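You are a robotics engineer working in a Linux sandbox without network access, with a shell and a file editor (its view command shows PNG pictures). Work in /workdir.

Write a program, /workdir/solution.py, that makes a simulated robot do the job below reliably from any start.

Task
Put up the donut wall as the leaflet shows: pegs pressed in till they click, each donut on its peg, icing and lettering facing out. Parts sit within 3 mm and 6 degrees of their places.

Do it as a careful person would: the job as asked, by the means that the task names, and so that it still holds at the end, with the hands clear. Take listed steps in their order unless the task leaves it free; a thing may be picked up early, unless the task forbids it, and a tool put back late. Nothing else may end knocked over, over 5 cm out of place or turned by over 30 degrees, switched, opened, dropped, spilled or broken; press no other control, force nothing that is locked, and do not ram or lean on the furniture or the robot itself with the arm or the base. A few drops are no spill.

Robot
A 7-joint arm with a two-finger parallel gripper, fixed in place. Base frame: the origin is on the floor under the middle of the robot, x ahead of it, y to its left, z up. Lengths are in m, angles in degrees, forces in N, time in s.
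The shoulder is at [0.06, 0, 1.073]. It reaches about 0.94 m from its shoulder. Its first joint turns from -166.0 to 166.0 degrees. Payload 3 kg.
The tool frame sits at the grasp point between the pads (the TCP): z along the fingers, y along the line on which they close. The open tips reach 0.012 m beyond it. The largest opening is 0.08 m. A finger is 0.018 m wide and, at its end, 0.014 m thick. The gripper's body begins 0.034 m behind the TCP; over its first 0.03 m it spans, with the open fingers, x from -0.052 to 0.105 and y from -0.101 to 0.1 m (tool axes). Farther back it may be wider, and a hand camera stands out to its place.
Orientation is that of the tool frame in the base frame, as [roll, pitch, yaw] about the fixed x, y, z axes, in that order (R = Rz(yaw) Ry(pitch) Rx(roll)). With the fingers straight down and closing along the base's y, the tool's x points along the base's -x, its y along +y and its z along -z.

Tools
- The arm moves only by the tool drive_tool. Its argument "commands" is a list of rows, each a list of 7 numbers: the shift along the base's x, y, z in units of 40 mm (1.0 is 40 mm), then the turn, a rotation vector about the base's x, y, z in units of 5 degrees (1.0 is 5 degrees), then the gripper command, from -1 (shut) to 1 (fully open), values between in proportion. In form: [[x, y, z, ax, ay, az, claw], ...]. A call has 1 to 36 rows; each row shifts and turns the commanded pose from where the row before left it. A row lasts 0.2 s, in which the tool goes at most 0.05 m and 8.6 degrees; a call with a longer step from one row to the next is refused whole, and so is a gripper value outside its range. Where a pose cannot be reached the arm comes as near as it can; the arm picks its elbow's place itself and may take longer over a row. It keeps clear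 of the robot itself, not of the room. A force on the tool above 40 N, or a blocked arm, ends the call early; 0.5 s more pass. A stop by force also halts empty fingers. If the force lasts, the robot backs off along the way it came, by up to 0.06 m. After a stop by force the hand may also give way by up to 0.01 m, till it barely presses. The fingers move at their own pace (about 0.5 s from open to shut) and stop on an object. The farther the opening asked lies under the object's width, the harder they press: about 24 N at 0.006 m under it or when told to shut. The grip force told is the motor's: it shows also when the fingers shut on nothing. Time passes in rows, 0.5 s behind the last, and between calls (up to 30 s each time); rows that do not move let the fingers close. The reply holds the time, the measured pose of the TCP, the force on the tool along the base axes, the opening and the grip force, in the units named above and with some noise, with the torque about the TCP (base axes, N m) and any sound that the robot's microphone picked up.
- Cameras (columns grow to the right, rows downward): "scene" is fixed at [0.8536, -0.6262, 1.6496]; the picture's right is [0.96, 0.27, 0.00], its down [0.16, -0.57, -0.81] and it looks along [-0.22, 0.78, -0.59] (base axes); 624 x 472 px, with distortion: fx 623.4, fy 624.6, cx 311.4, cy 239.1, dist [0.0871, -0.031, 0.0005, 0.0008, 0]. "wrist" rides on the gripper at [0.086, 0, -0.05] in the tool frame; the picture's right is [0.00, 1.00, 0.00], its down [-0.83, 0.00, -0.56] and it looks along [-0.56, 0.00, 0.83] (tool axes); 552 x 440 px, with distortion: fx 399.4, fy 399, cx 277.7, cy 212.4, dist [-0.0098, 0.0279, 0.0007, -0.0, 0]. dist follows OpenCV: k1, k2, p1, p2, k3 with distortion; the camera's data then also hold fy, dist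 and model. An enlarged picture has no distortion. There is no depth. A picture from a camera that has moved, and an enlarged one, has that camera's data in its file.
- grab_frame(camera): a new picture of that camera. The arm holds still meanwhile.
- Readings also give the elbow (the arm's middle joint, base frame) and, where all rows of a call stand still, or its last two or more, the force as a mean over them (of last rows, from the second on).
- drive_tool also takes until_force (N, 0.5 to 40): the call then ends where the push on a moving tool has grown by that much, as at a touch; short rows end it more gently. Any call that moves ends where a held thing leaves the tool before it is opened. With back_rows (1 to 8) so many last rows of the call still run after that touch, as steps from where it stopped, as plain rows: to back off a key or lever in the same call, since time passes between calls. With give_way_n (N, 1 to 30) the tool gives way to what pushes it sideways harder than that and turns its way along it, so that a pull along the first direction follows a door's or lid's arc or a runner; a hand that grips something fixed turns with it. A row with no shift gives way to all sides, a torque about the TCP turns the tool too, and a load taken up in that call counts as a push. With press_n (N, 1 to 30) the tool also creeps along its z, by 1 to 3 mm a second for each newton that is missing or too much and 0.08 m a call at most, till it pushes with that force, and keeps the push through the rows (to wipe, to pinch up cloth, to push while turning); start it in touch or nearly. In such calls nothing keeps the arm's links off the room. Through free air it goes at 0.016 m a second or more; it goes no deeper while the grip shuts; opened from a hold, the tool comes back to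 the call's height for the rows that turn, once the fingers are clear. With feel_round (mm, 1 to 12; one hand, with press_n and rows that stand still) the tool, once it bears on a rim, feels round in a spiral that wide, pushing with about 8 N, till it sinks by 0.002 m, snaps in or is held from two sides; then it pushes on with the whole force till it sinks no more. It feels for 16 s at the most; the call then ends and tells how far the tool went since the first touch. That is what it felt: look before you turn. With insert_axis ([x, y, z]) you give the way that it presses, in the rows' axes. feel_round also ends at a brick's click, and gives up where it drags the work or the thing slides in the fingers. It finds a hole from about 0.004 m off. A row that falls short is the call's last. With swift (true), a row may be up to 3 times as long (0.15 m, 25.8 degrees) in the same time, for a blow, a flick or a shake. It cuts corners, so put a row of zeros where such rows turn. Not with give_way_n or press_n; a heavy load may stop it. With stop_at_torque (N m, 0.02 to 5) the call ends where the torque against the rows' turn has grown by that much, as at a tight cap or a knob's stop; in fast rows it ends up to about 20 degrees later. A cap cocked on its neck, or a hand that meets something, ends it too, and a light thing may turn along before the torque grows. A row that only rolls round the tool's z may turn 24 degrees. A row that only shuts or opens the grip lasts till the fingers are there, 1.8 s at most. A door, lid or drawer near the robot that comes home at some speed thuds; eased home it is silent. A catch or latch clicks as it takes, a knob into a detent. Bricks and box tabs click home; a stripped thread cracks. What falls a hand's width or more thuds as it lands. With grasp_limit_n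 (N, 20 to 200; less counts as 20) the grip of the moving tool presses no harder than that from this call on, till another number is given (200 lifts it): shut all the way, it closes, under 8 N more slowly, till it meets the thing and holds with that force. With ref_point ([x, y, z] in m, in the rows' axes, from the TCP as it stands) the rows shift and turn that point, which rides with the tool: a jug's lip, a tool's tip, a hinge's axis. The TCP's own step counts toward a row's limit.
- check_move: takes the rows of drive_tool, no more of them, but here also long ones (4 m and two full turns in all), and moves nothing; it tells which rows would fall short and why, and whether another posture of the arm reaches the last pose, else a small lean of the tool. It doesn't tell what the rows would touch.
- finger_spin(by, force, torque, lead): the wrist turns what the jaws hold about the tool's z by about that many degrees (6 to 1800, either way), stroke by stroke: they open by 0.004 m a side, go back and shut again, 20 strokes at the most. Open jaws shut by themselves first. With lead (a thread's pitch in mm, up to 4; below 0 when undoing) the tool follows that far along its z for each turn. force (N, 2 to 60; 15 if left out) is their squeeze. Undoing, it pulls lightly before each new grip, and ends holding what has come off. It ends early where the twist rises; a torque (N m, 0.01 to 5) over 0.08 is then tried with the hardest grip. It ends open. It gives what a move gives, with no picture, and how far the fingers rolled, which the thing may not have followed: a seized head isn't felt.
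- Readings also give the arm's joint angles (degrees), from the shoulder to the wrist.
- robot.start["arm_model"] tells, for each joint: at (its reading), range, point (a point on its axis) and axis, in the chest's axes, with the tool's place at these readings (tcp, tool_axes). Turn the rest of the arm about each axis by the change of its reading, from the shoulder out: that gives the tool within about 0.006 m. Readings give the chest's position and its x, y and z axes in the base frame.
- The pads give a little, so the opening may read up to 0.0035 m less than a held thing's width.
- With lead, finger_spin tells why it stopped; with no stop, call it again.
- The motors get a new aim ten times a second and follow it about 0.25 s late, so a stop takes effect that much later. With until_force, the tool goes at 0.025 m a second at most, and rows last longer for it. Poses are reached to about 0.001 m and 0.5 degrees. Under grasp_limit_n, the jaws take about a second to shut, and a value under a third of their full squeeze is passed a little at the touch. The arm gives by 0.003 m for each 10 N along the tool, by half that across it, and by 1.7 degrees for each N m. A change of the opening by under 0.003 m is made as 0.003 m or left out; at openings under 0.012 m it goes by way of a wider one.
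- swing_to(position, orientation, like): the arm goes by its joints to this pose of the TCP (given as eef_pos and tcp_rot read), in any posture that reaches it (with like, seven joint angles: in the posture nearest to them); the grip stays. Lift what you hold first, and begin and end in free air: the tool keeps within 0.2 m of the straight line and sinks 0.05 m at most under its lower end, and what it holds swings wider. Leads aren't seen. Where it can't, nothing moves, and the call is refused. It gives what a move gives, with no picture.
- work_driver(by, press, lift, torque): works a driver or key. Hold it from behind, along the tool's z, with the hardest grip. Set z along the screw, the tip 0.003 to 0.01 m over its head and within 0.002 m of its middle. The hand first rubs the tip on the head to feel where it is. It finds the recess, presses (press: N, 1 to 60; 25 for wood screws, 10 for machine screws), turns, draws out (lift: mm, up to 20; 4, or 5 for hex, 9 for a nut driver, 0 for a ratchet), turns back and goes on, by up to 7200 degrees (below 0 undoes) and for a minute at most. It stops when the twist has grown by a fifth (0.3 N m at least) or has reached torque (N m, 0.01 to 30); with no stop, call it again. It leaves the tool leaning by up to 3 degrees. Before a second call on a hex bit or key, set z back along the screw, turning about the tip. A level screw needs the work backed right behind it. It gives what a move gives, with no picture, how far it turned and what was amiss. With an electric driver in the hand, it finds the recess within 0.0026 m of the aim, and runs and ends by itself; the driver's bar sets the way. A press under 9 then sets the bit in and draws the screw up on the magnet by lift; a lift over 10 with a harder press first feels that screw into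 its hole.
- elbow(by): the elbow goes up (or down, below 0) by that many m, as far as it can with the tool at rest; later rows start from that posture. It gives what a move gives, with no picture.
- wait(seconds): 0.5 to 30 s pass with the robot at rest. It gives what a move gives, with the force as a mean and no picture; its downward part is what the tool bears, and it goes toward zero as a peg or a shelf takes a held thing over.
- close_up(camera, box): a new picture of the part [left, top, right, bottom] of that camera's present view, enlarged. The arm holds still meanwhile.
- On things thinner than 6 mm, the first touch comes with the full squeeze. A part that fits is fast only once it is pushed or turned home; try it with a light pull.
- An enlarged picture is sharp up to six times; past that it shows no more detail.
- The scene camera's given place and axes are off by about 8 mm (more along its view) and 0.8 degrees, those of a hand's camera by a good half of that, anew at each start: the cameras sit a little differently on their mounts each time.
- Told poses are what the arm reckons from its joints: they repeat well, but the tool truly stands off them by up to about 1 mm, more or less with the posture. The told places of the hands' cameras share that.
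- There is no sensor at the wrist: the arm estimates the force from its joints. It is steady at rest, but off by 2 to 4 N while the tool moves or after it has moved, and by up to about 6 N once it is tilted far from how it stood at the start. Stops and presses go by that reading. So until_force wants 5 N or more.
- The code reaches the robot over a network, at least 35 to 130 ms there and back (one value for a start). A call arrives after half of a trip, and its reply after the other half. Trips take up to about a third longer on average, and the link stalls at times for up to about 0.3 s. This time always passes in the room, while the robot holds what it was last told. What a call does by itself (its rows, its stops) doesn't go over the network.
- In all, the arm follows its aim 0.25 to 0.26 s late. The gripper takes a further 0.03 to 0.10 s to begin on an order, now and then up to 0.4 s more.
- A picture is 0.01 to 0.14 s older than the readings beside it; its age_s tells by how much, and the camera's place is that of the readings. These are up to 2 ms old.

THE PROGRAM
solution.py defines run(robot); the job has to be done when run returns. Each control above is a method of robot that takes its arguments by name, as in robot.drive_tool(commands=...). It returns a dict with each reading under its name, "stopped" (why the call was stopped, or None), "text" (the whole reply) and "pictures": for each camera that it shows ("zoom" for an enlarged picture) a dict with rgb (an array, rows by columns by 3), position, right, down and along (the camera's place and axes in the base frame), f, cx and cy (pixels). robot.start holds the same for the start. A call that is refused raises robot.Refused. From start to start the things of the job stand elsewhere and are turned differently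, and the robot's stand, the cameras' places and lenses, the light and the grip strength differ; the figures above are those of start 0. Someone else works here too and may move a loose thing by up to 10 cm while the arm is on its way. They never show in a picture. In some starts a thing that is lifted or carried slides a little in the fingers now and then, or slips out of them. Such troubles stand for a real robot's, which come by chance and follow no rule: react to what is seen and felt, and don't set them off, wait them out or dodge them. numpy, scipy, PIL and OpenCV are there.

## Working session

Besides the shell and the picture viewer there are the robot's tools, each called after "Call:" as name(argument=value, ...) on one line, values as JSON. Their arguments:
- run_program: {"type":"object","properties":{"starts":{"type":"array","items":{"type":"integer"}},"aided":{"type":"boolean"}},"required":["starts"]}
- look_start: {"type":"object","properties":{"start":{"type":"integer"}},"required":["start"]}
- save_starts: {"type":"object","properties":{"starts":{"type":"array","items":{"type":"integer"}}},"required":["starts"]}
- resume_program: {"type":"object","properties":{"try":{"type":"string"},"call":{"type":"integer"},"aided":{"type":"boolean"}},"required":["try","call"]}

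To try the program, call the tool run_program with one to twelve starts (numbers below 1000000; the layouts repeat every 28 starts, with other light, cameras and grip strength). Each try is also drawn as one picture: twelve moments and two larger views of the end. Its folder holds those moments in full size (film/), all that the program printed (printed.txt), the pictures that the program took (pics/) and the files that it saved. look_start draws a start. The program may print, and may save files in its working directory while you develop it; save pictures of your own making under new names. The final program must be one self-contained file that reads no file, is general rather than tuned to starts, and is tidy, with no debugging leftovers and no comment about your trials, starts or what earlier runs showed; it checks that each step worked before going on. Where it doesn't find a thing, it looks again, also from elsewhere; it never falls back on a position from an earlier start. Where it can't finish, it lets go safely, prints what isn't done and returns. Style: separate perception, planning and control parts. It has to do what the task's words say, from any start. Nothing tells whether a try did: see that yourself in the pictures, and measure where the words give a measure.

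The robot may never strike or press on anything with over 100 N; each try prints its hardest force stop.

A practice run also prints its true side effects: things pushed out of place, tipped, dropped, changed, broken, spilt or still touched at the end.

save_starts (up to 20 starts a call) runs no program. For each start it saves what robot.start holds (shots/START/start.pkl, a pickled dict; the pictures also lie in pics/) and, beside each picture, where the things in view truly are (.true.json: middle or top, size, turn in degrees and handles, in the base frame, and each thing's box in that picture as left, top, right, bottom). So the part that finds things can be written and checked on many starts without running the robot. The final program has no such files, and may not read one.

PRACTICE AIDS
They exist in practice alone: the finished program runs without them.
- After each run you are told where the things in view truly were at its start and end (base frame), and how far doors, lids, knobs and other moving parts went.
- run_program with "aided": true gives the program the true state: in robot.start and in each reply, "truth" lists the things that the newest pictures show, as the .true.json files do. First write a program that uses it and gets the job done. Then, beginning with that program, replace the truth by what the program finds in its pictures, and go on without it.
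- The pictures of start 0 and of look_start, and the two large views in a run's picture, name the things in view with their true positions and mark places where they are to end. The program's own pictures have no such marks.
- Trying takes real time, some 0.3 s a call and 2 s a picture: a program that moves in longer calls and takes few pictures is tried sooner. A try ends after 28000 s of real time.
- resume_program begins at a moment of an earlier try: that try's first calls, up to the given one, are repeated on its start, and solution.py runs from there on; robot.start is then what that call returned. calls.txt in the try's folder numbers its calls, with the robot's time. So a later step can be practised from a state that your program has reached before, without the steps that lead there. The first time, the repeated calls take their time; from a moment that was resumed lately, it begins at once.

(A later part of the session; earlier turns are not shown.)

```bash
cd /workdir && wc -l src/*.py && cat mkfinal.sh && cat src/a_head.py src/d1_arm.py
```

```text
   139 src/a_head.py
   321 src/b1_camera.py
   175 src/b2_things.py
   172 src/b3_small.py
    85 src/b4_wall.py
   150 src/b5_fallen.py
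   286 src/c1_kin.py
   165 src/c2_grasps.py
   159 src/d1_arm.py
   183 src/d2_bench.py
   766 src/d3_job.py
  2601 total
cd /workdir; cat src/a_*.py src/b*.py src/c*.py src/d*.py | grep -v '# DEV$' > solution.py; python -c "exec(open('solution.py').read())"
"""Puts up the donut wall: board into the foot, sign on its tab, six pegs, six donuts.

Poses are 4 x 4 matrices in the base frame; lengths are in m and angles in degrees, but for the
planner's joint vectors, which are in radians. The frames of the foot, the board and the sign have
their origin in the middle of the underside, x away from the onlooker, y to the left and z up.
A peg's frame lies in its shoulder and a donut's in its middle, with z out of the wall.
"""
import collections
import contextlib
import copy
import functools
import itertools
import warnings

import cv2
import numpy as np
from scipy import ndimage
from scipy.spatial.transform import Rotation

# ------------------------------------------------------------------------------------------------
# The kit and the leaflet's plan
# ------------------------------------------------------------------------------------------------
TABLE_Z = 0.74
FOOT = np.array([0.140, 0.290, 0.032])
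SLOT = np.array([0.0128, 0.261, 0.024])
SLOT_X = -0.004
BOARD = np.array([0.012, 0.260, 0.200])
TAB = np.array([0.010, 0.060, 0.016])
BOARD_HOLDER = np.array([0.080, 0.120, 0.035])
SIGN = np.array([0.020, 0.130, 0.042])
PEG_RADIUS, PEG_BODY, PEG_TENON = 0.006, 0.042, 0.009
PEG_SIZE = np.array([2 * PEG_RADIUS, 2 * PEG_RADIUS, PEG_BODY + PEG_TENON])
PEG_HOLDER = np.array([0.084, 0.136, 0.016])
PEG_PITCH = 0.048
DONUT_RADIUS, DONUT_HOLE, DONUT_HEIGHT = 0.027, 0.0087, 0.020
DONUT_STANDOFF, DONUT_SAG = 0.0165, 0.0027
HOLE_RADIUS = 0.00425
HOLES = [(y, z) for z in (0.158, 0.082) for y in (0.085, 0.0, -0.085)]
PEG_ORDER = [5, 4, 3, 1, 2, 0]
ICINGS = ["pink", "brown", "white", "white", "pink", "brown"]

X, Y, Z = np.eye(3)


class Trouble(Exception):
    """A step did not work."""


class Missing(Trouble):
    """A thing was looked for everywhere in vain."""


# ------------------------------------------------------------------------------------------------
# Geometry
# ------------------------------------------------------------------------------------------------
def unit(v):
    return v / np.maximum(np.linalg.norm(v, axis=-1, keepdims=True), 1e-12)


def pose(rotation=np.eye(3), position=(0, 0, 0)):
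    result = np.eye(4)
    result[:3, :3], result[:3, 3] = rotation, position
    return result


def shift(*offset):
    return pose(position=offset if len(offset) == 3 else offset[0])


def turn(axis, degrees):
    return pose(cv2.Rodrigues(np.radians(degrees) * np.asarray(axis, float))[0])


def inverse(frame):
    return pose(frame[:3, :3].T, -frame[:3, :3].T @ frame[:3, 3])


def carry(frame, points):
    return np.asarray(points) @ frame[:3, :3].T + frame[:3, 3]


def place(frame):
    return frame[:3, 3]


def nudge(step):
    """The small motion that a shift (m) and a rotation vector (degrees) stand for."""
    return pose(cv2.Rodrigues(np.radians(np.asarray(step[3:6], float)))[0], step[:3])


def difference(start, end):
    """Shift and rotation vector (degrees) from one pose to another, in base axes."""
    rotation = Rotation.from_matrix(end[:3, :3] @ start[:3, :3].T)
    return place(end) - place(start), rotation.as_rotvec(degrees=True)


def apart(first, second):
    """Distance and angle between two poses."""
    return tuple(np.linalg.norm(part) for part in difference(first, second))


def standing(x, y, yaw, z=TABLE_Z):
    return shift(x, y, z) @ turn(Z, yaw)


def heading(vector):
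    return np.degrees(np.arctan2(vector[1], vector[0]))


def bearing(degrees):
    return np.array([np.cos(np.radians(degrees)), np.sin(np.radians(degrees)), 0.0])


def either_way(*values):
    return (0, *values, *(-value for value in values))


def along_axis(axis, position):
    """A pose whose z is the given axis."""
    axis = unit(axis)
    side = unit(np.cross(axis, X if abs(axis[0]) < 0.9 else Y))
    return pose(np.c_[np.cross(side, axis), side, axis], position)


def on_wall(board, index, standoff=0.0, sag=0.0):
    """The frame of a peg or donut this far out from a hole of the board; its x points up."""
    y, z = HOLES[index]
    return board @ pose(np.c_[Z, Y, -X], (-BOARD[0] / 2 - standoff, y, z - sag))


def donut_place(board, index):
    return on_wall(board, index, DONUT_STANDOFF, DONUT_SAG)


def lean_of(board):
    """How far the board leans back."""
    return -np.degrees(np.arcsin(board[2, 0]))




# ------------------------------------------------------------------------------------------------
# Control: the arm
# ------------------------------------------------------------------------------------------------
class Dropped(Trouble):
    """The held thing has left the fingers."""


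# What the hand carries: its boxes and the direction to keep up, in the tool frame; a check that it
# is still there; and the tool's pose at which it was taken.
Load = collections.namedtuple("Load", "boxes up present origin", defaults=((), None, None, None))


class Arm:
    """Moves the robot and keeps track of its commanded pose, its grip and what it has heard."""

    def __init__(self, robot, room):
        self.robot, self.room = robot, room
        self.reading = robot.start
        self.aim = self.tool
        self.width, self.load = 0.08, Load()
        self.mount, self.gain = np.eye(4), np.ones(3)
        self.clicked = False
        self.random = np.random.default_rng(0)

    @property
    def tool(self):
        rotation = Rotation.from_euler("xyz", self.reading["tcp_rot"], degrees=True)
        return pose(rotation.as_matrix(), self.reading["eef_pos"])

    @property
    def joints(self):
        return np.radians(self.reading["joint angles"])

    @property
    def opening(self):
        return self.reading["opening"]

    @property
    def squeeze(self):
        return self.reading["grip_force"]

    @property
    def alarmed(self):
        """Whether the last call was cut short since the grip went slack."""
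        return "left the tool" in (self.reading["stopped"] or "")

    def _note(self, reading):
        self.reading = reading
        self.clicked |= any("heard" in line and ("snap" in line or "click" in line) for line in reading["text"].splitlines())
        if reading["stopped"]:
            self.aim = self.tool
        if self.load.present and (self.alarmed or self.opening < 0.005 or self.squeeze < 0.4) and not self.load.present():
            self.load = Load()
            raise Dropped("it slipped out of the fingers")

    def _drive(self, steps, **options):
        """Runs rows of (shift, rotation vector). Returns whether all of them ran."""
        claw = float(np.clip(self.width / 0.04 - 1, -1, 1))
        rows = [[*map(float, way / 0.04), *map(float, twist / 5), claw] for way, twist in steps]
        for first in range(0, len(rows), 36):
            try:
                reading = self.robot.drive_tool(commands=rows[first:first + 36], **options)
            except self.robot.Refused as refusal:
                self.aim = self.tool
                raise Trouble(f"a move was refused: {refusal}") from refusal
            self._note(reading)
            if self.reading["stopped"]:
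                return False
        return True

    def toward(self, goal, speed=0.15, **options):
        """Moves the commanded pose in a straight line to the goal. Returns whether it got there."""
        for _ in range(4):
            way, twist = difference(self.aim, goal)
            rows = max(np.linalg.norm(way) / (0.2 * speed), np.linalg.norm(twist) / min(7.0, 60 * speed))
            shares = np.ones(1 + int(rows)) if rows < 2 else np.r_[0.3, 0.7, np.ones(int(rows)), 0.6, 0.2]
            self.aim = goal
            if self._drive([(way * share, twist * share) for share in shares / shares.sum()], **options):
                return True
            if not self.alarmed:
                break
        return False

    def move(self, goal, speed=0.15):
        """A move through free air, which has to arrive."""
        self.toward(goal, speed)
        distance, angle = apart(self.tool, goal)
        if distance > 0.008 or angle > 4:
            self.aim = self.tool
            raise Trouble("the arm did not get to where it was sent")

    def arrive(self, goal, speed=0.08, point=(0, 0, 0)):
        """A move through free air that brings this point of the tool exactly to its place."""
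        self.move(goal, speed)
        for _ in range(2):
            miss = carry(goal, point) - carry(self.tool, point)
            if np.linalg.norm(miss) < 0.0007:
                break
            self.toward(shift(0.7 * miss) @ self.aim, speed)
        if apart(self.aim, self.tool)[0] > 0.002:
            self.aim = self.tool

    def press(self, newtons, axis, feel=None):
        """Pushes along the axis, if asked feeling round for a hole first."""
        options = {"feel_round": feel} if feel else {}
        self._drive([(np.zeros(3), np.zeros(3))] * 10, press_n=newtons, insert_axis=list(map(float, axis)), **options)
        self.aim = self.tool

    def grip(self, width, newtons=200):
        self.width = width
        self._drive([(np.zeros(3), np.zeros(3))], grasp_limit_n=newtons)

    def feels_something(self):
        """Whether the fingers, which are not shut, still press on anything."""
        return any(self.robot.wait(seconds=0.5)["grip_force"] > 0.45 for _ in range(3))

    def rest(self, seconds):
        self._note(self.robot.wait(seconds=seconds))

    def _swing(self, joints, splits=2):
        tool = forward(joints)[0]
        with warnings.catch_warnings():
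            warnings.simplefilter("ignore")
            angles = Rotation.from_matrix(tool[:3, :3]).as_euler("xyz", degrees=True)
        try:
            reading = self.robot.swing_to(position=place(tool).tolist(), orientation=angles.tolist(),
                                          like=np.degrees(joints).tolist())
        except self.robot.Refused:
            return splits > 0 and self._swing((self.joints + joints) / 2, splits - 1) and self._swing(joints, splits - 1)
        self.aim = tool
        self._note(reading)
        return not reading["stopped"]

    def get_clear(self):
        """Draws the hand back along its fingers, or lifts it, if it is close to something."""
        tools = [self.tool, self.tool @ shift(0, 0, -0.06), shift(0, 0, 0.06) @ self.tool]
        here, back, up = self.room.hand_gap(tools, self.opening, self.load.boxes, but=["unseen"])
        if here < 0.008 and max(back, up) > here:
            self.toward(tools[1] if back > min(up, 0.008) else tools[2], 0.05, until_force=15)

    def travel(self, goal):
        """Goes to a posture by a route that keeps clear of the room, and a load low over the table."""
        for margin, detour in ((0.035, 0.03), (0.025, 0.07), (0.025, 0.15), (0.025, 9), (0.015, 9), (0.015, 9)):
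            held = self.opening, self.load.boxes, self.load.up
            route = self.room.route(self.joints, goal, held, margin, detour if self.load.boxes else 9, self.random)
            if route is None:
                self.get_clear()
                continue
            stops = [self.joints]
            for node in route:
                stops += list(np.linspace(stops[-1], node, 2 + int(joint_distance(stops[-1], node) / 1.3))[1:])
            if all(self._swing(stop) for stop in stops[1:]):
                return
        raise Trouble("found no way for the arm")

    def look(self):
        return Picture(self.robot.grab_frame(camera="wrist")["pictures"]["wrist"], self.mount, self.gain, self.opening)
```

```bash
cd /workdir && sed -n 1,420p src/d3_job.py
```

```text
# ------------------------------------------------------------------------------------------------
# Control: the job
# ------------------------------------------------------------------------------------------------
WALL = ("board", "foot")


class Job(Bench):
    """The leaflet's steps. Each raises Trouble if it did not work, and can then be tried again."""

    def __init__(self, robot):
        super().__init__(robot)
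        self.foot = self.board = self.sign = self.peg_holder = None
        self.standing_pegs, self.pegs_lost = [], 0
        self.board_up = self.sign_up = self.sign_handled = False
        self.pegs_in, self.donuts_on = set(), set()
        self.corners_tried, self.hole_offsets, self.flaws = [], [], []

    @property
    def seat(self):
        """Where the board stands in the foot."""
        return self.foot @ shift(SLOT_X, 0, FOOT[2] - SLOT[2])

    @property
    def ahead(self):
        return heading(self.foot[:, 0])

    # The foot ------------------------------------------------------------------------------------
    def find_the_foot(self):
        arm = self.arm
        arm.move(shift(0, 0, max(1.15 - place(arm.tool)[2], 0)) @ arm.tool)
        for azimuth, distance in [*itertools.product((40, 5, 65, -20, 22), (0.62, 0.76)),
                                  *itertools.product((40, 5, 75, -25, 105, -55), (0.48,))]:
            picture = self.view(SHOULDER * (1, 1, 0) + distance * bearing(azimuth) + TABLE_Z * Z, [azimuth], [74, 66], 0.58,
                                but=["foot"])
            foot = picture and find_foot(picture)
            if foot is not None:
                self.note_foot(foot)
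                if self.table is None:
                    self.table, arm.gain = self.foot, white_balance([picture], foot)
                    self.room.furnish(self.table)
                return
        raise Missing("the marble foot was not found")

    def note_foot(self, foot):
        self.foot = standing(*place(foot)[:2], heading(foot[:, 0]))
        self.room.things["foot"] = [Box.on(self.foot, FOOT)]

    def calibrate_camera(self):
        pictures = []
        for azimuths, elevations, distance, roll in CALIBRATION_VIEWS:
            options = [Option(0.2 * (i + j) + 0.01 * abs(twist),
                              [viewpoint(carry(self.foot, FOOT[2] * Z), self.ahead + azimuth, elevation, distance, roll + twist)])
                       for i, azimuth in enumerate(azimuths) for j, elevation in enumerate(elevations) for twist in either_way(30)]
            if self.begin([option for option in options if self.room.hand_gap(option.tools, 0.08)[0] > 0.02]):
                pictures.append(self.look(but=["foot"]))
        foot, mount, support = calibrate(pictures, self.foot) if len(pictures) > 2 else (None, None, 0)
        if support < 0.75:
            self.find_the_foot()
            raise Trouble("the camera could not be calibrated on the foot")
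        self.arm.mount, self.arm.gain = mount, white_balance(pictures, foot)
        self.note_foot(foot)

    # The board -----------------------------------------------------------------------------------
    def find_the_board(self):
        for picture in self.survey(["left"], but=["board", "board holder"]):
            board = find_board(picture)
            if board is not None:
                self.note_board(board)
                self.room.expect_unseen(0.06)
                return
        raise Missing("the board was not found")

    def note_board(self, board):
        self.board = board
        self.room.things["board"] = board_boxes(board)
        if apart(board, self.seat)[0] > 0.05:
            self.room.things["board holder"] = [Box.on(board @ shift(0, 0, -0.008), BOARD_HOLDER)]

    def see_board(self):
        """Measures the board from close by, wherever it stands."""
        picture = self.view(carry(self.board, 0.12 * Z), heading(self.board[:, 0]) + np.array(either_way(25, 45)), (50, 60),
                            0.36, but=[*WALL, "board holder"])
        if picture and apart(self.board, self.seat)[0] < 0.05:
            board = fit_wall(picture, self.seat, range(len(HOLES)), (), 0.8)
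            board = fit_board(picture, self.board) if board is None else board
        else:
            board = picture and find_board(picture)
        if board is None:
            self.find_the_board()
            raise Trouble("the board is not where it was")
        self.note_board(board)

    def board_ways(self, hold):
        """The options for bringing the board so held into the slot, by either corner."""
        return [Option(0, [self.seat @ stage @ hold for stage in [shift(0, 0, 0.03) @ corner_first(side)[0], np.eye(4)]], side)
                for side in (1, -1)]

    def take_board(self):
        arm, later = self.arm, self.room.supposing(board=[])
        option = self.begin(grasps(self.room, self.board, BOARD_HOLDS, 0.05, 0.06, 0.05),
                            lambda option: later.choose(self.board_ways(option.hold), option.joints))
        if not option:
            raise Trouble("the board is out of reach")
        self.look()  # DEV
        self.pinch(option.tools[1], 0.05, BOARD[0], board_boxes(self.board), upright=True)
        hold = inverse(self.board) @ arm.tool
        self.room.things["board"] = []
        arm.move(shift(0, 0, 0.05) @ arm.aim, speed=0.08)
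        if arm.opening < (BOARD[0] + TAB[0]) / 2:
            raise Trouble("the board has slid down in the fingers")
        return hold

    def slot_board(self, hold, side):
        """Lowers the held board into the slot. Returns how far above its seat it comes to bear."""
        arm = self.arm
        stages = [self.seat @ stage @ hold for stage in corner_first(side)]
        if all(arm.toward(stage, 0.02, until_force=14) for stage in stages):
            if arm.toward(shift(0, 0, -0.008) @ self.seat @ hold, 0.02, until_force=8):
                return np.inf
        print("board miss", (place(inverse(self.seat) @ arm.tool @ inverse(hold)) * 1000).round(1))  # DEV
        return place(inverse(self.seat) @ arm.tool @ inverse(hold))[2]

    def board_seated(self):
        way, twist = difference(np.eye(4), inverse(self.seat) @ self.board)
        print("board seen", (way * 1000).round(1), twist.round(1))  # DEV
        return np.linalg.norm(way[:2]) < 0.008 and way[2] < 0.004 and abs(twist[0]) < 1.2

    def put_up_board(self):
        arm = self.arm
        self.note_board(self.board)
        self.see_board()
        if not self.board_seated():
            hold = self.take_board()
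            option = self.begin([way._replace(cost=5 * self.corners_tried.count(way.hold)) for way in self.board_ways(hold)])
            if not option:
                raise Trouble("the slot is out of reach")
            if not shows_foot(self.look(but=["foot"]), self.foot):
                self.put_back()
                self.note_board(self.board)
                self.find_the_foot()
                self.calibrate_camera()
                raise Trouble("the foot is not where it was")
            self.corners_tried.append(option.hold)
            if self.slot_board(hold, option.hold) > 0.01:
                arm.move(shift(0, 0, 0.05) @ arm.tool, speed=0.08)
                raise Trouble("the board did not go into the slot")
            self.note_board(arm.tool @ inverse(hold))
            self.let_go(0.05, 0.06)
            self.see_board()
            if not self.board_seated():
                raise Trouble("the board is not down in the slot")
        self.board_up = True
        self.note_wall(self.seat)

    # The wall as it stands -----------------------------------------------------------------------
    def note_wall(self, board):
        """Takes over how the seated board leans, and enters what is on it."""
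        self.board = self.seat @ turn(Y, np.clip(lean_of(board), -ROCK, ROCK))
        self.room.things.update({
            "board": board_boxes(self.board),
            "hung sign": [Box.on(self.board @ shift(0, 0, BOARD[2]), SIGN)] * self.sign_up,
            "hung pegs": [peg_box(on_wall(self.board, index)) for index in self.pegs_in],
            "hung donuts": [box for index in self.donuts_on for box in donut_boxes(donut_place(self.board, index))]})

    def see_wall(self, picture):
        """The board's pose as this picture has it."""
        board = fit_wall(picture, self.board, set(range(len(HOLES))) - self.pegs_in, self.pegs_in - self.donuts_on)
        if board is None:
            raise Trouble("the board is not where it was")
        print("wall", (place(inverse(self.seat) @ board) * 1000).round(1), difference(np.eye(4), inverse(self.seat) @ board)[1].round(1))  # DEV
        self.note_wall(board)
        return board

    def wall_views(self, sides):
        """Pictures of the wall from the front and so far to the sides, in all of which the board is at self.board."""
        pictures, boards = [], []
        for side in sides:
            picture = self.view(carry(self.seat, (-0.02, 0, 0.135)), self.ahead + side + np.array(either_way(10, 20)),
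                                (45, 53, 61), 0.32, but=[*WALL, "hung sign", "hung donuts"])
            if picture:
                boards.append(self.see_wall(picture.behind(self.room.things["hung sign"] + self.room.things["hung donuts"])))
                pictures.append(picture)
        if not pictures:
            raise Trouble("found no view of the wall")
        self.note_wall(self.seat @ turn(Y, np.mean([lean_of(board) for board in boards])))
        return [aligned(picture, board, self.board) for picture, board in zip(pictures, boards)]

    def for_the_hand(self, board):
        """Where the hand finds the board that the camera shows at this pose, going by the pegs that went in."""
        return board @ shift(0, *np.median(self.hole_offsets + [(0, 0.0012)], 0))

    # The sign ------------------------------------------------------------------------------------
    def find_standing_sign(self, everywhere):
        """The sign that stands on the table, facing as it does, or None."""
        for sign in itertools.chain([self.sign], map(find_sign, self.survey(["left", "behind", "front"], everywhere=everywhere))):
            if sign is None or not self.on_table(sign):
                continue
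            self.note_sign(sign)
            across = heading(sign[:, 0]) + (180 if sign[:2, 0] @ (place(sign) - SHOULDER)[:2] < 0 else 0)
            for sides in ([0, 180, 30, -30, 150, -150], [180, 45, -45, 135, -135]):
                picture = self.view(carry(sign, 0.02 * Z), across + np.array(sides), (55, 65, 42), 0.22)
                for close in (find_sign(picture), fit_sign(picture, sign)) if picture else ():
                    facing = None if close is None else lettering(picture, close)
                    if facing is not None:
                        return facing
        return None

    def find_fallen_sign(self):
        """The sign, however it lies, or None."""
        first = [] if self.sign is None else [carry(self.sign, SIGN[2] / 2 * Z)]
        for sign, pictures in self.find_fallen(sign_shape(), self.survey(["behind", "left", "front"]), [], first):
            for read in (lettering, slotted):
                sign = next((told for picture in pictures if sign is not None and (told := read(picture, sign)) is not None), None)
            if sign is not None:
                self.note_sign(sign)
                with contextlib.suppress(Missing):
                    self.find_the_pegs()
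                return sign
        return None

    def find_the_sign(self):
        sign = None if self.sign_handled else self.find_standing_sign(everywhere=True)
        self.note_sign(self.find_fallen_sign() if sign is None else sign)
        if self.sign is None:
            raise Missing("the sign was not found")

    def note_sign(self, sign):
        self.sign = sign
        self.room.things["sign"] = [] if sign is None else [Box.on(sign, SIGN)]

    def sign_way(self, hold):
        tools = [self.seat @ shift(0, 0, BOARD[2] + rise) @ hold for rise in (0.04, 0)]
        clear = box_gaps(np.array(tools), HAND_BOXES + finger_boxes(0.05), [Box.on(self.seat, BOARD)]).min() > 0.004
        return [Option(0, tools)] * bool(clear)

    def sign_grasp(self, room, sign):
        """The grasp that takes the sign from this pose straight to its tab, or None."""
        holds = SIGN_HOLDS if sign[2, 2] > 0.9 else [(cost, hold) for cost, hold in SIGN_END_HOLDS
                                                     if abs(hold[0, 1]) > 0.99 and hold[2, 3] > SIGN[2] / 2]
        return room.choose(grasps(room.supposing(sign=[Box.on(sign, SIGN)]), sign, holds, 0.05, 0.06, 0.05), self.arm.joints,
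                           lambda option: room.choose(self.sign_way(option.hold), option.joints))

    def take_sign(self, option, width):
        """Returns the hold in which the sign ends up."""
        arm, up = self.arm, np.abs(self.sign[2, :3]).round(1)
        arm.travel(option.joints)
        picture = self.look()
        sign = fit_sign(picture, self.sign, np.r_[0.003 * (1 - up), up], 0.005)
        if sign is None and not lies_there(picture, sign_shape(), self.sign):
            raise Trouble("the sign is not where it was")
        tool = (self.sign if sign is None else sign) @ option.hold
        sign, self.sign_handled = tool @ inverse(pinched(option.hold)), True
        self.pinch(tool, width, between_fingers(SIGN, option.hold), [Box.on(sign, SIGN)], upright=sign[2, 2] > 0.9)
        hold = inverse(sign) @ arm.tool
        self.room.things["sign"] = []
        arm.move(shift(0, 0, 0.05) @ arm.aim, speed=0.1)
        return hold

    def fetch_sign(self):
        """Brings the sign to a handier spot. If it has fallen over it is stood on end, from where it can be taken upright."""
        upright, table = self.sign[2, 2] > 0.9, self.see_table()
        later = self.room.supposing(board=board_boxes(self.seat), sign=[])
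        for width, back in ((0.075, 0.06), (0.07, 0.05), (0.062, 0.04)):
            options = grasps(self.room, self.sign, SIGN_FETCHES if upright else SIGN_END_HOLDS, width, back, 0.05)
            option, spot = self.plan_move(table, options, lambda hold: (np.eye(4) if upright else on_end(hold), pinched(hold)),
                                          lambda sign: [Box.on(sign, SIGN)], lambda sign: self.sign_grasp(later, sign))
            if option:
                self.take_sign(option, width)
                self.put_down(spot)
                self.note_sign(spot.hold)
                self.sign_handled = not upright
                return
        raise Trouble("the sign is out of reach")

    def ready_sign(self):
        """Fetches the sign beforehand if the board, once it is up, would be in the way."""
        self.note_sign(self.find_fallen_sign() if self.sign_handled else self.find_standing_sign(everywhere=False))
        if self.sign is not None and not self.sign_grasp(self.room.supposing(board=board_boxes(self.seat)), self.sign):
            self.fetch_sign()

    def sign_error(self, pictures):
        """How far the sign is off its place on the tab, or None if it is not there."""
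        home = self.board @ shift(0, 0, BOARD[2])
        sign = fit_hung_sign(pictures, home)
        print("sign seen", sign is not None and [part.round(4) for part in difference(np.eye(4), inverse(home) @ sign)])  # DEV
        return None if sign is None else apart(sign, home)

    def put_up_sign(self):
        arm = self.arm
        self.find_the_sign()
        option = self.sign_grasp(self.room, self.sign)
        if not option:
            self.fetch_sign()
            raise Trouble("the sign had to be set down anew first")
        hold = self.take_sign(option, 0.05)
        option = self.begin(self.sign_way(hold))
        if not option:
            raise Trouble("the tab is out of reach")
        seated = option.tools[1]
        arm.arrive(shift(0, 0, TAB[2] + 0.005) @ seated)
        arm.toward(shift(0, 0, -0.004) @ seated, 0.02, until_force=7)
        for feel in (3, 6):
            print("sign miss", (difference(seated, arm.tool)[0] * 1000).round(1))  # DEV
            if difference(seated, arm.tool)[0][2] > 0.006:
                arm.press(8, -Z, feel)
        if difference(seated, arm.tool)[0][2] > 0.008:
            arm.move(shift(0, 0, 0.03) @ arm.tool, speed=0.05)
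            raise Trouble("the sign did not go onto the tab")
        self.sign_up = True
        self.note_sign(None)
        self.note_wall(self.board)
        self.let_go(0.05, 0.06)
        self.sign_error(self.wall_views([0]))

    # The pegs ------------------------------------------------------------------------------------
    def find_the_pegs(self):
        for holder in itertools.chain([self.peg_holder], map(find_peg_holder, self.survey(["left", "front"]))):
            if holder is None or not self.on_table(holder):
                continue
            for picture in itertools.islice(self.close_views(carry(holder, 0.03 * Z), 0.25), 2):
                close = find_peg_holder(picture)
                if close is not None:
                    seats = [close @ shift(seat) for seat in PEG_SEATS]
                    self.peg_holder = close
                    self.note_pegs([seat for seat in seats if shows_peg(picture, seat) is not False])
                    self.room.expect_unseen(0.022)
                    return
        raise Missing("the pegs were not found")

    def note_pegs(self, pegs):
        self.standing_pegs = pegs
        self.room.things["pegs"] = [Box.on(self.peg_holder, PEG_HOLDER)] + [peg_box(peg) for peg in pegs]

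    def peg_ways(self, hold):
        """The options for bringing a peg so held into a free hole, rolled as the hand needs; best with the camera on top."""
        options = []
        for rank, index in enumerate(index for index in PEG_ORDER if index not in self.pegs_in):
            for roll in range(0, 360, 15):
                rolled = turn(Z, roll) @ upright_hold(hold)
                tools = [on_wall(self.seat, index, out) @ rolled for out in (0.06, 0)]
                tools.append(tools[1] @ shift(0, 0, -0.06))
                gap = self.room.hand_gap(tools, 0.03).min()
                if gap > 0.003:
                    options.append(Option(rank + 25 * (0.15 - place(rolled @ CAMERA)[0]) + 0.02 * min(roll, 360 - roll)
                                          + 200 * max(0.008 - gap, 0), tools, (index, rolled)))
        return options

    def grip_peg(self, peg, hold, width=0.03):
        """Takes and lifts the peg. Returns the hold."""
        arm = self.arm
        self.pinch(peg @ hold, width, between_fingers(PEG_SIZE, hold), [peg_box(peg)])
        hold = inverse(peg) @ arm.tool
        arm.move(shift(0, 0, 0.02) @ arm.aim, speed=0.04)
        arm.move(shift(0, 0, 0.055) @ arm.aim)
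        return hold

    def take_standing_peg(self, pegs):
        """Returns the hold, and the pegs that are left. Till they are noted again, none counts as known."""
        options, everyone = [], self.standing_pegs
        for peg in pegs:
            rank = 8 * carry(inverse(self.foot), place(peg))[1] + 3 * self.mishaps_at(peg)
            options += [option._replace(cost=option.cost + rank, hold=(peg, option.hold))
                        for option in grasps(self.room, peg, PEG_HOLDS, 0.03, 0.055, 0.03)]
        option = self.begin(options)
        self.standing_pegs = []
        if not option:
            self.mishaps += pegs
            raise Trouble("no peg is within reach")
        guess, hold = option.hold
        self.mishaps.append(guess)
        peg = fit_peg(self.look(), guess, 0.003, 0)
        if peg is None:
            raise Trouble("the peg is not where it was")
        hold, others = self.grip_peg(peg, hold), [other for other in everyone if other is not guess]
        self.note_pegs(others)
        self.standing_pegs = []
        return hold, others

    def fallen_peg_grasp(self, peg):
        """The grasp that takes a peg from this pose straight to a hole, or None."""
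        room = self.room.supposing(fallen=[peg_box(peg)])
        return room.choose_first(grasps(room, peg, PEG_HOLDS + LYING_PEG_HOLDS, 0.03, 0.055, 0.03), self.arm.joints,
                                 lambda option: self.room.choose(self.peg_ways(option.hold), option.joints))[0]

    def take_fallen_peg(self, others):
        """Takes a peg that is none of these, and returns the hold. One that lies awkwardly is only moved."""
        self.note_pegs(others)
        self.standing_pegs = []
        known = self.room.boxes_of("hung pegs", "hung donuts", "donuts") + [peg_box(other) for other in others]
        for peg, _ in self.find_fallen(peg_shape(), self.survey(["front", "left"]), known):
            peg = peg @ turn(Z, heading(-peg[2]))
            option, spot = self.fallen_peg_grasp(peg), None
            if not option:
                option, spot = self.plan_move(self.see_table(), grasps(self.room, peg, PEG_FETCHES, 0.066, 0.055, 0.03),
                                              on_its_side, lambda rest: [peg_box(rest)], self.fallen_peg_grasp)
            if option:
                self.arm.travel(option.joints)
                if not lies_there(self.look(), peg_shape(), peg):
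                    raise Trouble("the peg is not where it was")
                hold = self.grip_peg(peg, option.hold, 0.066 if spot else 0.03)
                if not spot:
                    return hold
                self.put_down(spot)
                raise Trouble("the peg had to be set down anew first")
        self.pegs_lost = len(HOLES) - len(self.pegs_in) - len(others)
        raise Missing("no peg was found within reach")

    def push_home(self, hole, hold, feel):
        """Presses the held peg into the hole. Returns whether it is fast; if not, it is out again."""
        arm, axis = self.arm, -hole[:3, 2]
        near, touching = (hole @ shift(0, 0, PEG_TENON + gap) @ hold for gap in (0.008, 0))
        arm.arrive(near, point=place(inverse(hold)))
        arm.clicked = False
        arm.toward(touching, 0.02, until_force=8)
        arm.press(8, axis, feel)
        for newtons in (10, 13):
            if not arm.clicked:
                arm.press(newtons, axis)
```

```bash
cd /workdir && sed -n 420,770p src/d3_job.py
```

```text
                arm.press(newtons, axis)
        print("peg", arm.clicked, (place(inverse(hole) @ arm.tool @ inverse(hold)) * 1000).round(1))  # DEV
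        if arm.clicked:
            return True
        home = carry(inverse(hole), place(arm.tool @ inverse(hold)))[2] < 0
        if home:
            arm.toward(shift(-0.004 * axis) @ arm.tool, 0.02)
        return not arm.toward(near, 0.02, until_force=6 if home else 14) and home

    def take_peg(self):
        """Returns the hold, and the pegs left in the holder. A fallen peg comes first, since it may be in the way."""
        if not self.standing_pegs:
            self.find_the_pegs()
        pegs = [peg for peg in self.standing_pegs if self.mishaps_at(peg) < 3]
        if pegs and len(pegs) + len(self.pegs_in) + self.pegs_lost >= len(HOLES):
            return self.take_standing_peg(pegs)
        return self.take_fallen_peg(pegs), pegs

    def press_peg(self):
        arm = self.arm
        hold, others = self.take_peg()
        option = self.begin(self.peg_ways(hold))
        if not option:
            raise Trouble("no hole is within reach")
        index, hold = option.hold
        for feel in (3, 5, 7):
            picture = self.look(but=[*WALL, "load"])
            board = self.see_wall(picture.behind([box.moved(picture.tool) for box in arm.load.boxes]))
            hole = pose(on_wall(self.seat @ turn(Y, ROCK / 2), index)[:3, :3], place(on_wall(self.for_the_hand(board), index)))
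            if self.push_home(hole, hold, feel):
                break
            arm.move(option.tools[0])
        else:
            raise Trouble("the peg did not click in")
        self.hole_offsets.append(carry(inverse(board), place(arm.tool @ inverse(hold)))[1:] - HOLES[index])
        self.pegs_in.add(index)
        self.note_pegs(others)
        self.note_wall(self.board)
        arm.toward(shift(0.002 * hole[:3, 2]) @ arm.tool, 0.02)
        self.let_go(0.03, 0.06)

    # The donuts ----------------------------------------------------------------------------------
    def measure_donut(self, face, guess):
        """The loose donut as two close pictures show it, and one of the pictures; or None if it is not there."""
        pictures = []
        for picture in self.close_views(place(guess), 0.16, (48, 58, 38, 68)):
            near = [donut for other, donut in self.see_donuts(picture) if other == face and apart(donut, guess)[0] < 0.02]
            if near:
                pictures, guess = pictures + [picture], near[0]
            if len(pictures) == 2 or len(self.other_donuts(guess)) == len(self.loose_donuts):
                break
        donut, support = best_donut(pictures, guess, face) if pictures else (guess, 0)
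        print("measured", face, place(donut), np.degrees(np.arccos(donut[2, 2])).round(), len(pictures), round(support, 2))  # DEV
        if support > 0.45:
            donut = along_axis(Z if donut[2, 2] > np.cos(np.radians(4.5)) else donut[:3, 2], place(donut))
            return above_table(donut, donut_shape(face)), pictures[0]
        self.note_donuts(self.other_donuts(guess))
        return None

    def flat_donut(self, colour):
        """The handiest of the known donuts that lie with this icing up, as measure_donut gives it."""
        for _ in range(4):
            known = [donut for face, donut in self.loose_donuts if face == colour]
            measured = known and self.measure_donut(colour, min(known, key=lambda donut: apart(donut, shift(SHOULDER))[0]
                                                                + self.mishaps_at(donut)))
            if measured:
                return measured
        return None

    def short_of(self, colour):
        """Whether more donuts of this colour have yet to be hung than are known to lie with their icing up."""
        return (sum(face == colour for face, _ in self.loose_donuts) + sum(ICINGS[index] == colour for index in self.donuts_on)
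                < ICINGS.count(colour))

    def donut_search(self, colour, everywhere, known):
        """Wide pictures, for as long as a donut of this colour is missing. `known` is kept up with those that are not."""
        surveys = self.survey(["right", "front"], everywhere=everywhere)
        while self.short_of(colour) and (picture := next(surveys, None)):
            self.see_donuts(picture)
            known[:] = self.room.boxes_of("hung pegs", "hung donuts") + [
                box for face, donut in self.loose_donuts if face != "dough" for box in donut_boxes(donut)]
            if self.short_of(colour):
                yield picture

    def fallen_donut(self, colour):
        """A missing donut of this colour, however it lies, and a picture of it; or None."""
        known = []
        list(self.donut_search(colour, False, known))
        for donut, close in self.find_fallen(donut_shape(colour), self.donut_search(colour, True, known), known):
            if donut[2, 2] < 0.8 or face_of(close[0], donut) in (colour, None):
                return donut, close[0]
        return None

    def find_a_donut(self, colour):
        """A fallen donut comes first, since it would be in the way of the others."""
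        for find in (self.fallen_donut, self.flat_donut) * 2:
            if found := find(colour):
                return found
        raise Missing(f"no {colour} donut was found")

    def without(self, donut):
        """The room as it will be once this donut is taken."""
        return self.room.supposing(donuts=[box for _, other in self.other_donuts(donut) for box in donut_boxes(other)])

    def donut_grasps(self, donut, picture, holds):
        """Grasps of the donut; those that bring a fingertip down on the slate cost more."""
        options = []
        for option in grasps(self.without(donut), donut, holds, 0.07, 0.06, 0.06):
            tips = carry(option.tools[1], grid([-0.011, 0, 0.011], [-0.052, -0.04, -0.03, 0.03, 0.04, 0.052], [0.012]))
            low = tips[:, 2].min() < TABLE_Z + 0.008
            options.append(option._replace(cost=option.cost + 12 * low * slate_share(picture, tips)))
        return options

    def clasp(self, donut, tool, width):
        """Takes gentle hold of a donut. Returns a function that tells the hold from a picture, or None if it cannot."""
        arm = self.arm
        self.descend(tool, width)
        for opening, enough in ((0.0503, 0.8), (0.049, 0.4)):
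            arm.grip(0.058, 20)
            arm.grip(opening, 20)
            squeezes = []
            for _ in range(4):
                arm.rest(0.5)
                squeezes.append(arm.squeeze)
            print("clasp", arm.opening, squeezes)  # DEV
            if np.mean(squeezes[1:]) > enough:
                break
        else:
            self.let_go(width, 0.06)
            raise Trouble("the fingers missed the donut")
        hold, first = upright_hold(inverse(donut) @ arm.tool), arm.look()

        def hold_in(picture):
            motion = slid(first, picture, hold)
            return None if motion is None else inverse(motion) @ hold

        self.hold(donut_boxes(donut), lambda: arm.feels_something() or hold_in(arm.look()) is not None)
        return hold_in

    def take_donut(self, colour, donut, option):
        arm = self.arm
        arm.travel(option.joints)
        self.mishaps.append(donut)
        picture = self.look()
        if not lies_there(picture, donut_shape(colour), donut):
            self.see_donuts(picture)
            raise Trouble("the donut is not where it was")
        hold_in = self.clasp(donut, option.tools[1], 0.07)
        self.note_donuts(self.other_donuts(donut))
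        arm.move(shift(0, 0, 0.06) @ arm.aim, speed=0.1)
        return hold_in

    def lay_out_donut(self, colour, donut, picture):
        """Takes a donut that cannot be hung as it lies, and lays it on a free spot with the icing up."""
        table = self.see_table()
        options = [option._replace(cost=option.cost + laying(upright_hold(option.hold))[0])
                   for option in self.donut_grasps(donut, picture, TURNING_HOLDS)]
        option, spot = self.plan_move(table, options, lambda hold: (laying(upright_hold(hold))[1], upright_hold(hold)),
                                      lambda rest: donut_boxes(shift(place(rest))))
        if not option:
            self.mishaps.append(donut)
            raise Trouble("found no way to lay the donut out")
        print("lay out", option.cost, upright_hold(option.hold)[2], laying(upright_hold(option.hold))[1][2])  # DEV
        self.take_donut(colour, donut, option)
        self.put_down(spot)
        self.see_donuts(next(self.close_views(place(spot.hold), 0.3), None) or self.look())

    def donut_way(self, room, index, hold):
        tools = [on_wall(self.board, index, out) @ upright_hold(hold) for out in (0.085, DONUT_STANDOFF)]
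        return [Option(0, tools)] if room.hand_gap(tools, 0.064, but=["hung donuts"]).min() > 0.002 else []

    def allowing_for(self, peg, hold, slid_hold):
        """The hold to go by once the donut has slid: its shift, and as much of its turn as leaves the hand room at the peg."""
        twist = difference(inverse(hold), inverse(slid_hold))[1]
        holds = [inverse(nudge([*place(inverse(slid_hold)), *share * twist]) @ pose(hold[:3, :3].T)) for share in (1, 0.7, 0.4, 0)]
        gaps = self.room.hand_gap([peg @ shift(0, 0, DONUT_STANDOFF) @ other for other in holds], 0.055, but=["hung donuts"])
        return holds[np.argmax(np.minimum(gaps, 0.002))]

    def release_donut(self, peg, hold, hold_in):
        """Brings the held donut, which is round the peg or before it, to its place, and lets go of it there."""
        arm = self.arm
        arm.load = arm.load._replace(present=None)
        with contextlib.suppress(Trouble):
            for _ in range(2):
                arm.arrive(peg @ shift(0, 0, DONUT_STANDOFF) @ hold, 0.04, place(inverse(hold)))
                now = hold_in(arm.look())
                if now is None or apart(inverse(now), inverse(hold))[0] < 0.001:
                    break
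                hold = self.allowing_for(peg, hold, now)
        self.let_go(0.064, 0.08)

    def hang_donut(self, index):
        arm, colour = self.arm, ICINGS[index]
        donut, picture = self.find_a_donut(colour)
        options = self.donut_grasps(donut, picture, DONUT_HOLDS) if donut[2, 2] > 0.6 and face_of(picture, donut) == colour else []
        room = self.without(donut)
        option = room.choose(options, arm.joints, lambda option: room.choose(self.donut_way(room, index, option.hold), option.joints))
        if not option:
            self.lay_out_donut(colour, donut, picture)
            raise Trouble("the donut had to be laid out first")
        hold_in = self.take_donut(colour, donut, option)
        if not self.begin(self.donut_way(self.room, index, option.hold)):
            raise Trouble("the peg is out of reach")
        picture = self.look(but=[*WALL, "load"])
        hold = hold_in(picture)
        if hold is None:
            if arm.load.present():
                raise Trouble("the donut has slid too far in the fingers")
            arm.load = Load()
            raise Dropped("the donut has left the fingers")
        picture = picture.behind([box.moved(picture.tool) for box in arm.load.boxes])
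        board = self.see_wall(picture)
        peg = on_wall(self.for_the_hand(board), index)
        hold = self.allowing_for(peg, upright_hold(option.hold), hold)
        arm.arrive(peg @ shift(0, 0, 0.058) @ hold, point=place(inverse(hold)))
        self.release_donut(peg, hold, hold_in)
        if face_of(self.look(but=WALL), donut_place(board, index)) != colour:
            if fit_hung_donut(self.wall_views([-30, 30]), self.board, index) is None:
                raise Dropped("the donut did not stay on its peg")
        self.donuts_on.add(index)
        self.note_wall(self.board)

    # Truing up -----------------------------------------------------------------------------------
    def move_donut(self, index, donut):
        """Takes hold of a hung donut again and brings it to its place."""
        room = self.room.supposing(**{"hung donuts": [box for other in self.donuts_on - {index}
                                                      for box in donut_boxes(donut_place(self.board, other))]})
        holds = [(cost + 3 * shallow, hold) for shallow in (0, 1) for cost, hold in round_holds(0.004 + 0.003 * shallow, either_way(12, 24))
                 if hold[1, 1] < -0.999]
        offset = inverse(on_wall(self.board, index)) @ donut
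        offset = pose(turn(X, difference(np.eye(4), offset)[1][0])[:3, :3], (-DONUT_SAG, 0, offset[2, 3]))
        option = self.begin(grasps(room, on_wall(self.board, index) @ offset, holds, 0.066, 0.07, 0))
        if not option:
            raise Trouble("the hung donut is out of reach")
        peg = on_wall(self.for_the_hand(self.see_wall(self.look(but=WALL))), index)
        hold_in = self.clasp(peg @ offset, peg @ offset @ option.hold, 0.066)
        self.arm.load = Load()
        self.arm.arrive(peg @ shift(DONUT_SAG, 0, 0) @ offset @ option.hold, 0.02)
        self.release_donut(peg, option.hold, hold_in)

    def right_board(self):
        """Pushes the board back by the end of its top middle peg; let go, it settles upright against the slot's front."""
        arm = self.arm
        tools = [[on_wall(self.for_the_hand(self.seat), 1, PEG_BODY + 0.012 + out) @ downward((0, 0, 0), 0) @ turn(Y, tilt)
                  for out in (0.05, 0.014, -0.002)] for tilt in either_way(15)]
        option = self.begin([Option(rank, way) for rank, way in enumerate(tools)])
        if not option:
            raise Trouble("the board is out of reach")
        arm.grip(0)
        arm.arrive(option.tools[1])
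        arm.toward(option.tools[2], 0.01, until_force=9)
        arm.press(6, self.foot[:3, 0])
        arm.move(option.tools[0], speed=0.05)
        arm.grip(0.05)

    def inspect(self, allowed):
        """Measures the wall and notes its flaws. Returns the donuts that are further off than allowed."""
        pictures, astray, self.flaws = self.wall_views([-30, 30, 0]), {}, []
        if self.sign_up and self.sign_error(pictures) is None:
            self.flaws.append("the sign is not seen on its tab")
        for index in sorted(self.donuts_on):
            donut = fit_hung_donut(pictures, self.board, index)
            if donut is None:
                print("donut", index, "not seen")  # DEV
                if all(face_of(picture, donut_place(self.board, index)) != ICINGS[index] for picture in pictures):
                    self.donuts_on.remove(index)
                continue
            way, twist = difference(np.eye(4), inverse(donut_place(self.board, index)) @ donut)
            print("donut", index, (way * 1000).round(1), twist.round(1))  # DEV
            if abs(way[2]) > allowed or abs(twist[0]) > 3.5:
                astray[index] = donut
            if abs(way[2]) > 0.003 or abs(twist[0]) > 6:
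                self.flaws.append(f"donut {index + 1} is off its place")
        print("lean", round(lean_of(self.board), 2))  # DEV
        self.note_wall(self.board)
        return astray

    # The whole -----------------------------------------------------------------------------------
    def attempt(self, step, *arguments, tries=6):
        """Tries a step till it works. Returns whether it did."""
        while tries > 0:
            try:
                step(*arguments)
                return True
            except (Trouble, ArithmeticError, LookupError, ValueError, cv2.error) as trouble:
                print(f"{step.__name__.replace('_', ' ')}: {trouble}")
                if not isinstance(trouble, Trouble): import traceback; print("FAIL", traceback.format_exc())  # DEV
                tries -= 3 if isinstance(trouble, Missing) else 1
                if isinstance(trouble, Dropped):
                    self.arm.rest(2)
                    self.arm.robot.grab_frame(camera="scene")  # DEV
                    self.look()  # DEV
            if self.arm.load.boxes:
                with contextlib.suppress(Trouble):
                    self.put_back()
        return False

    def hang_donuts(self, count):
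        """Hangs the donuts that are missing on the first so many pegs, and trues up all that hang."""
        for allowed in (0.0014, 0.0019, 0.0024, 1):
            for index in sorted((self.pegs_in & set(range(count))) - self.donuts_on):
                self.attempt(self.hang_donut, index, tries=9)
            hung = len(self.donuts_on)
            astray = self.inspect(allowed)
            if allowed == 1 or not astray and len(self.donuts_on) == hung:
                break
            for index, donut in astray.items():
                self.attempt(self.move_donut, index, donut, tries=1)
        if lean_of(self.board) < -0.65 and 1 in self.pegs_in:
            self.attempt(self.right_board, tries=2)
            self.inspect(1)

    def do(self):
        if not all(self.attempt(step) for step in (self.find_the_foot, self.find_the_board, self.calibrate_camera)):
            return
        self.attempt(self.ready_sign, tries=3)
        if not self.attempt(self.put_up_board):
            return
        self.attempt(self.put_up_sign, tries=9)
        for _ in HOLES:
            self.attempt(self.press_peg, tries=9)
        for count in (3, 6):
            self.attempt(self.hang_donuts, count, tries=2)

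    def stand_clear(self):
        """Sets down whatever is still held, and takes the hand away from it."""
        with contextlib.suppress(Trouble):
            if self.arm.load.boxes:
                self.put_back()
        with contextlib.suppress(Trouble):
            self.arm.get_clear()

    def undone(self):
        """What is missing from the wall, or amiss on it."""
        holes = range(len(HOLES))
        return (["the board is not in the foot"] * (not self.board_up) + ["the sign is not on its tab"] * (not self.sign_up)
                + [f"peg {index + 1} is not in" for index in holes if index not in self.pegs_in]
                + [f"donut {index + 1} ({ICINGS[index]}) is not hung" for index in holes if index not in self.donuts_on] + self.flaws)


def run(robot):
    job = Job(robot)
    try:
        job.do()
    finally:
        job.stand_clear()
        print("Not done: " + "; ".join(job.undone()) if job.undone() else "The donut wall is up.")
```

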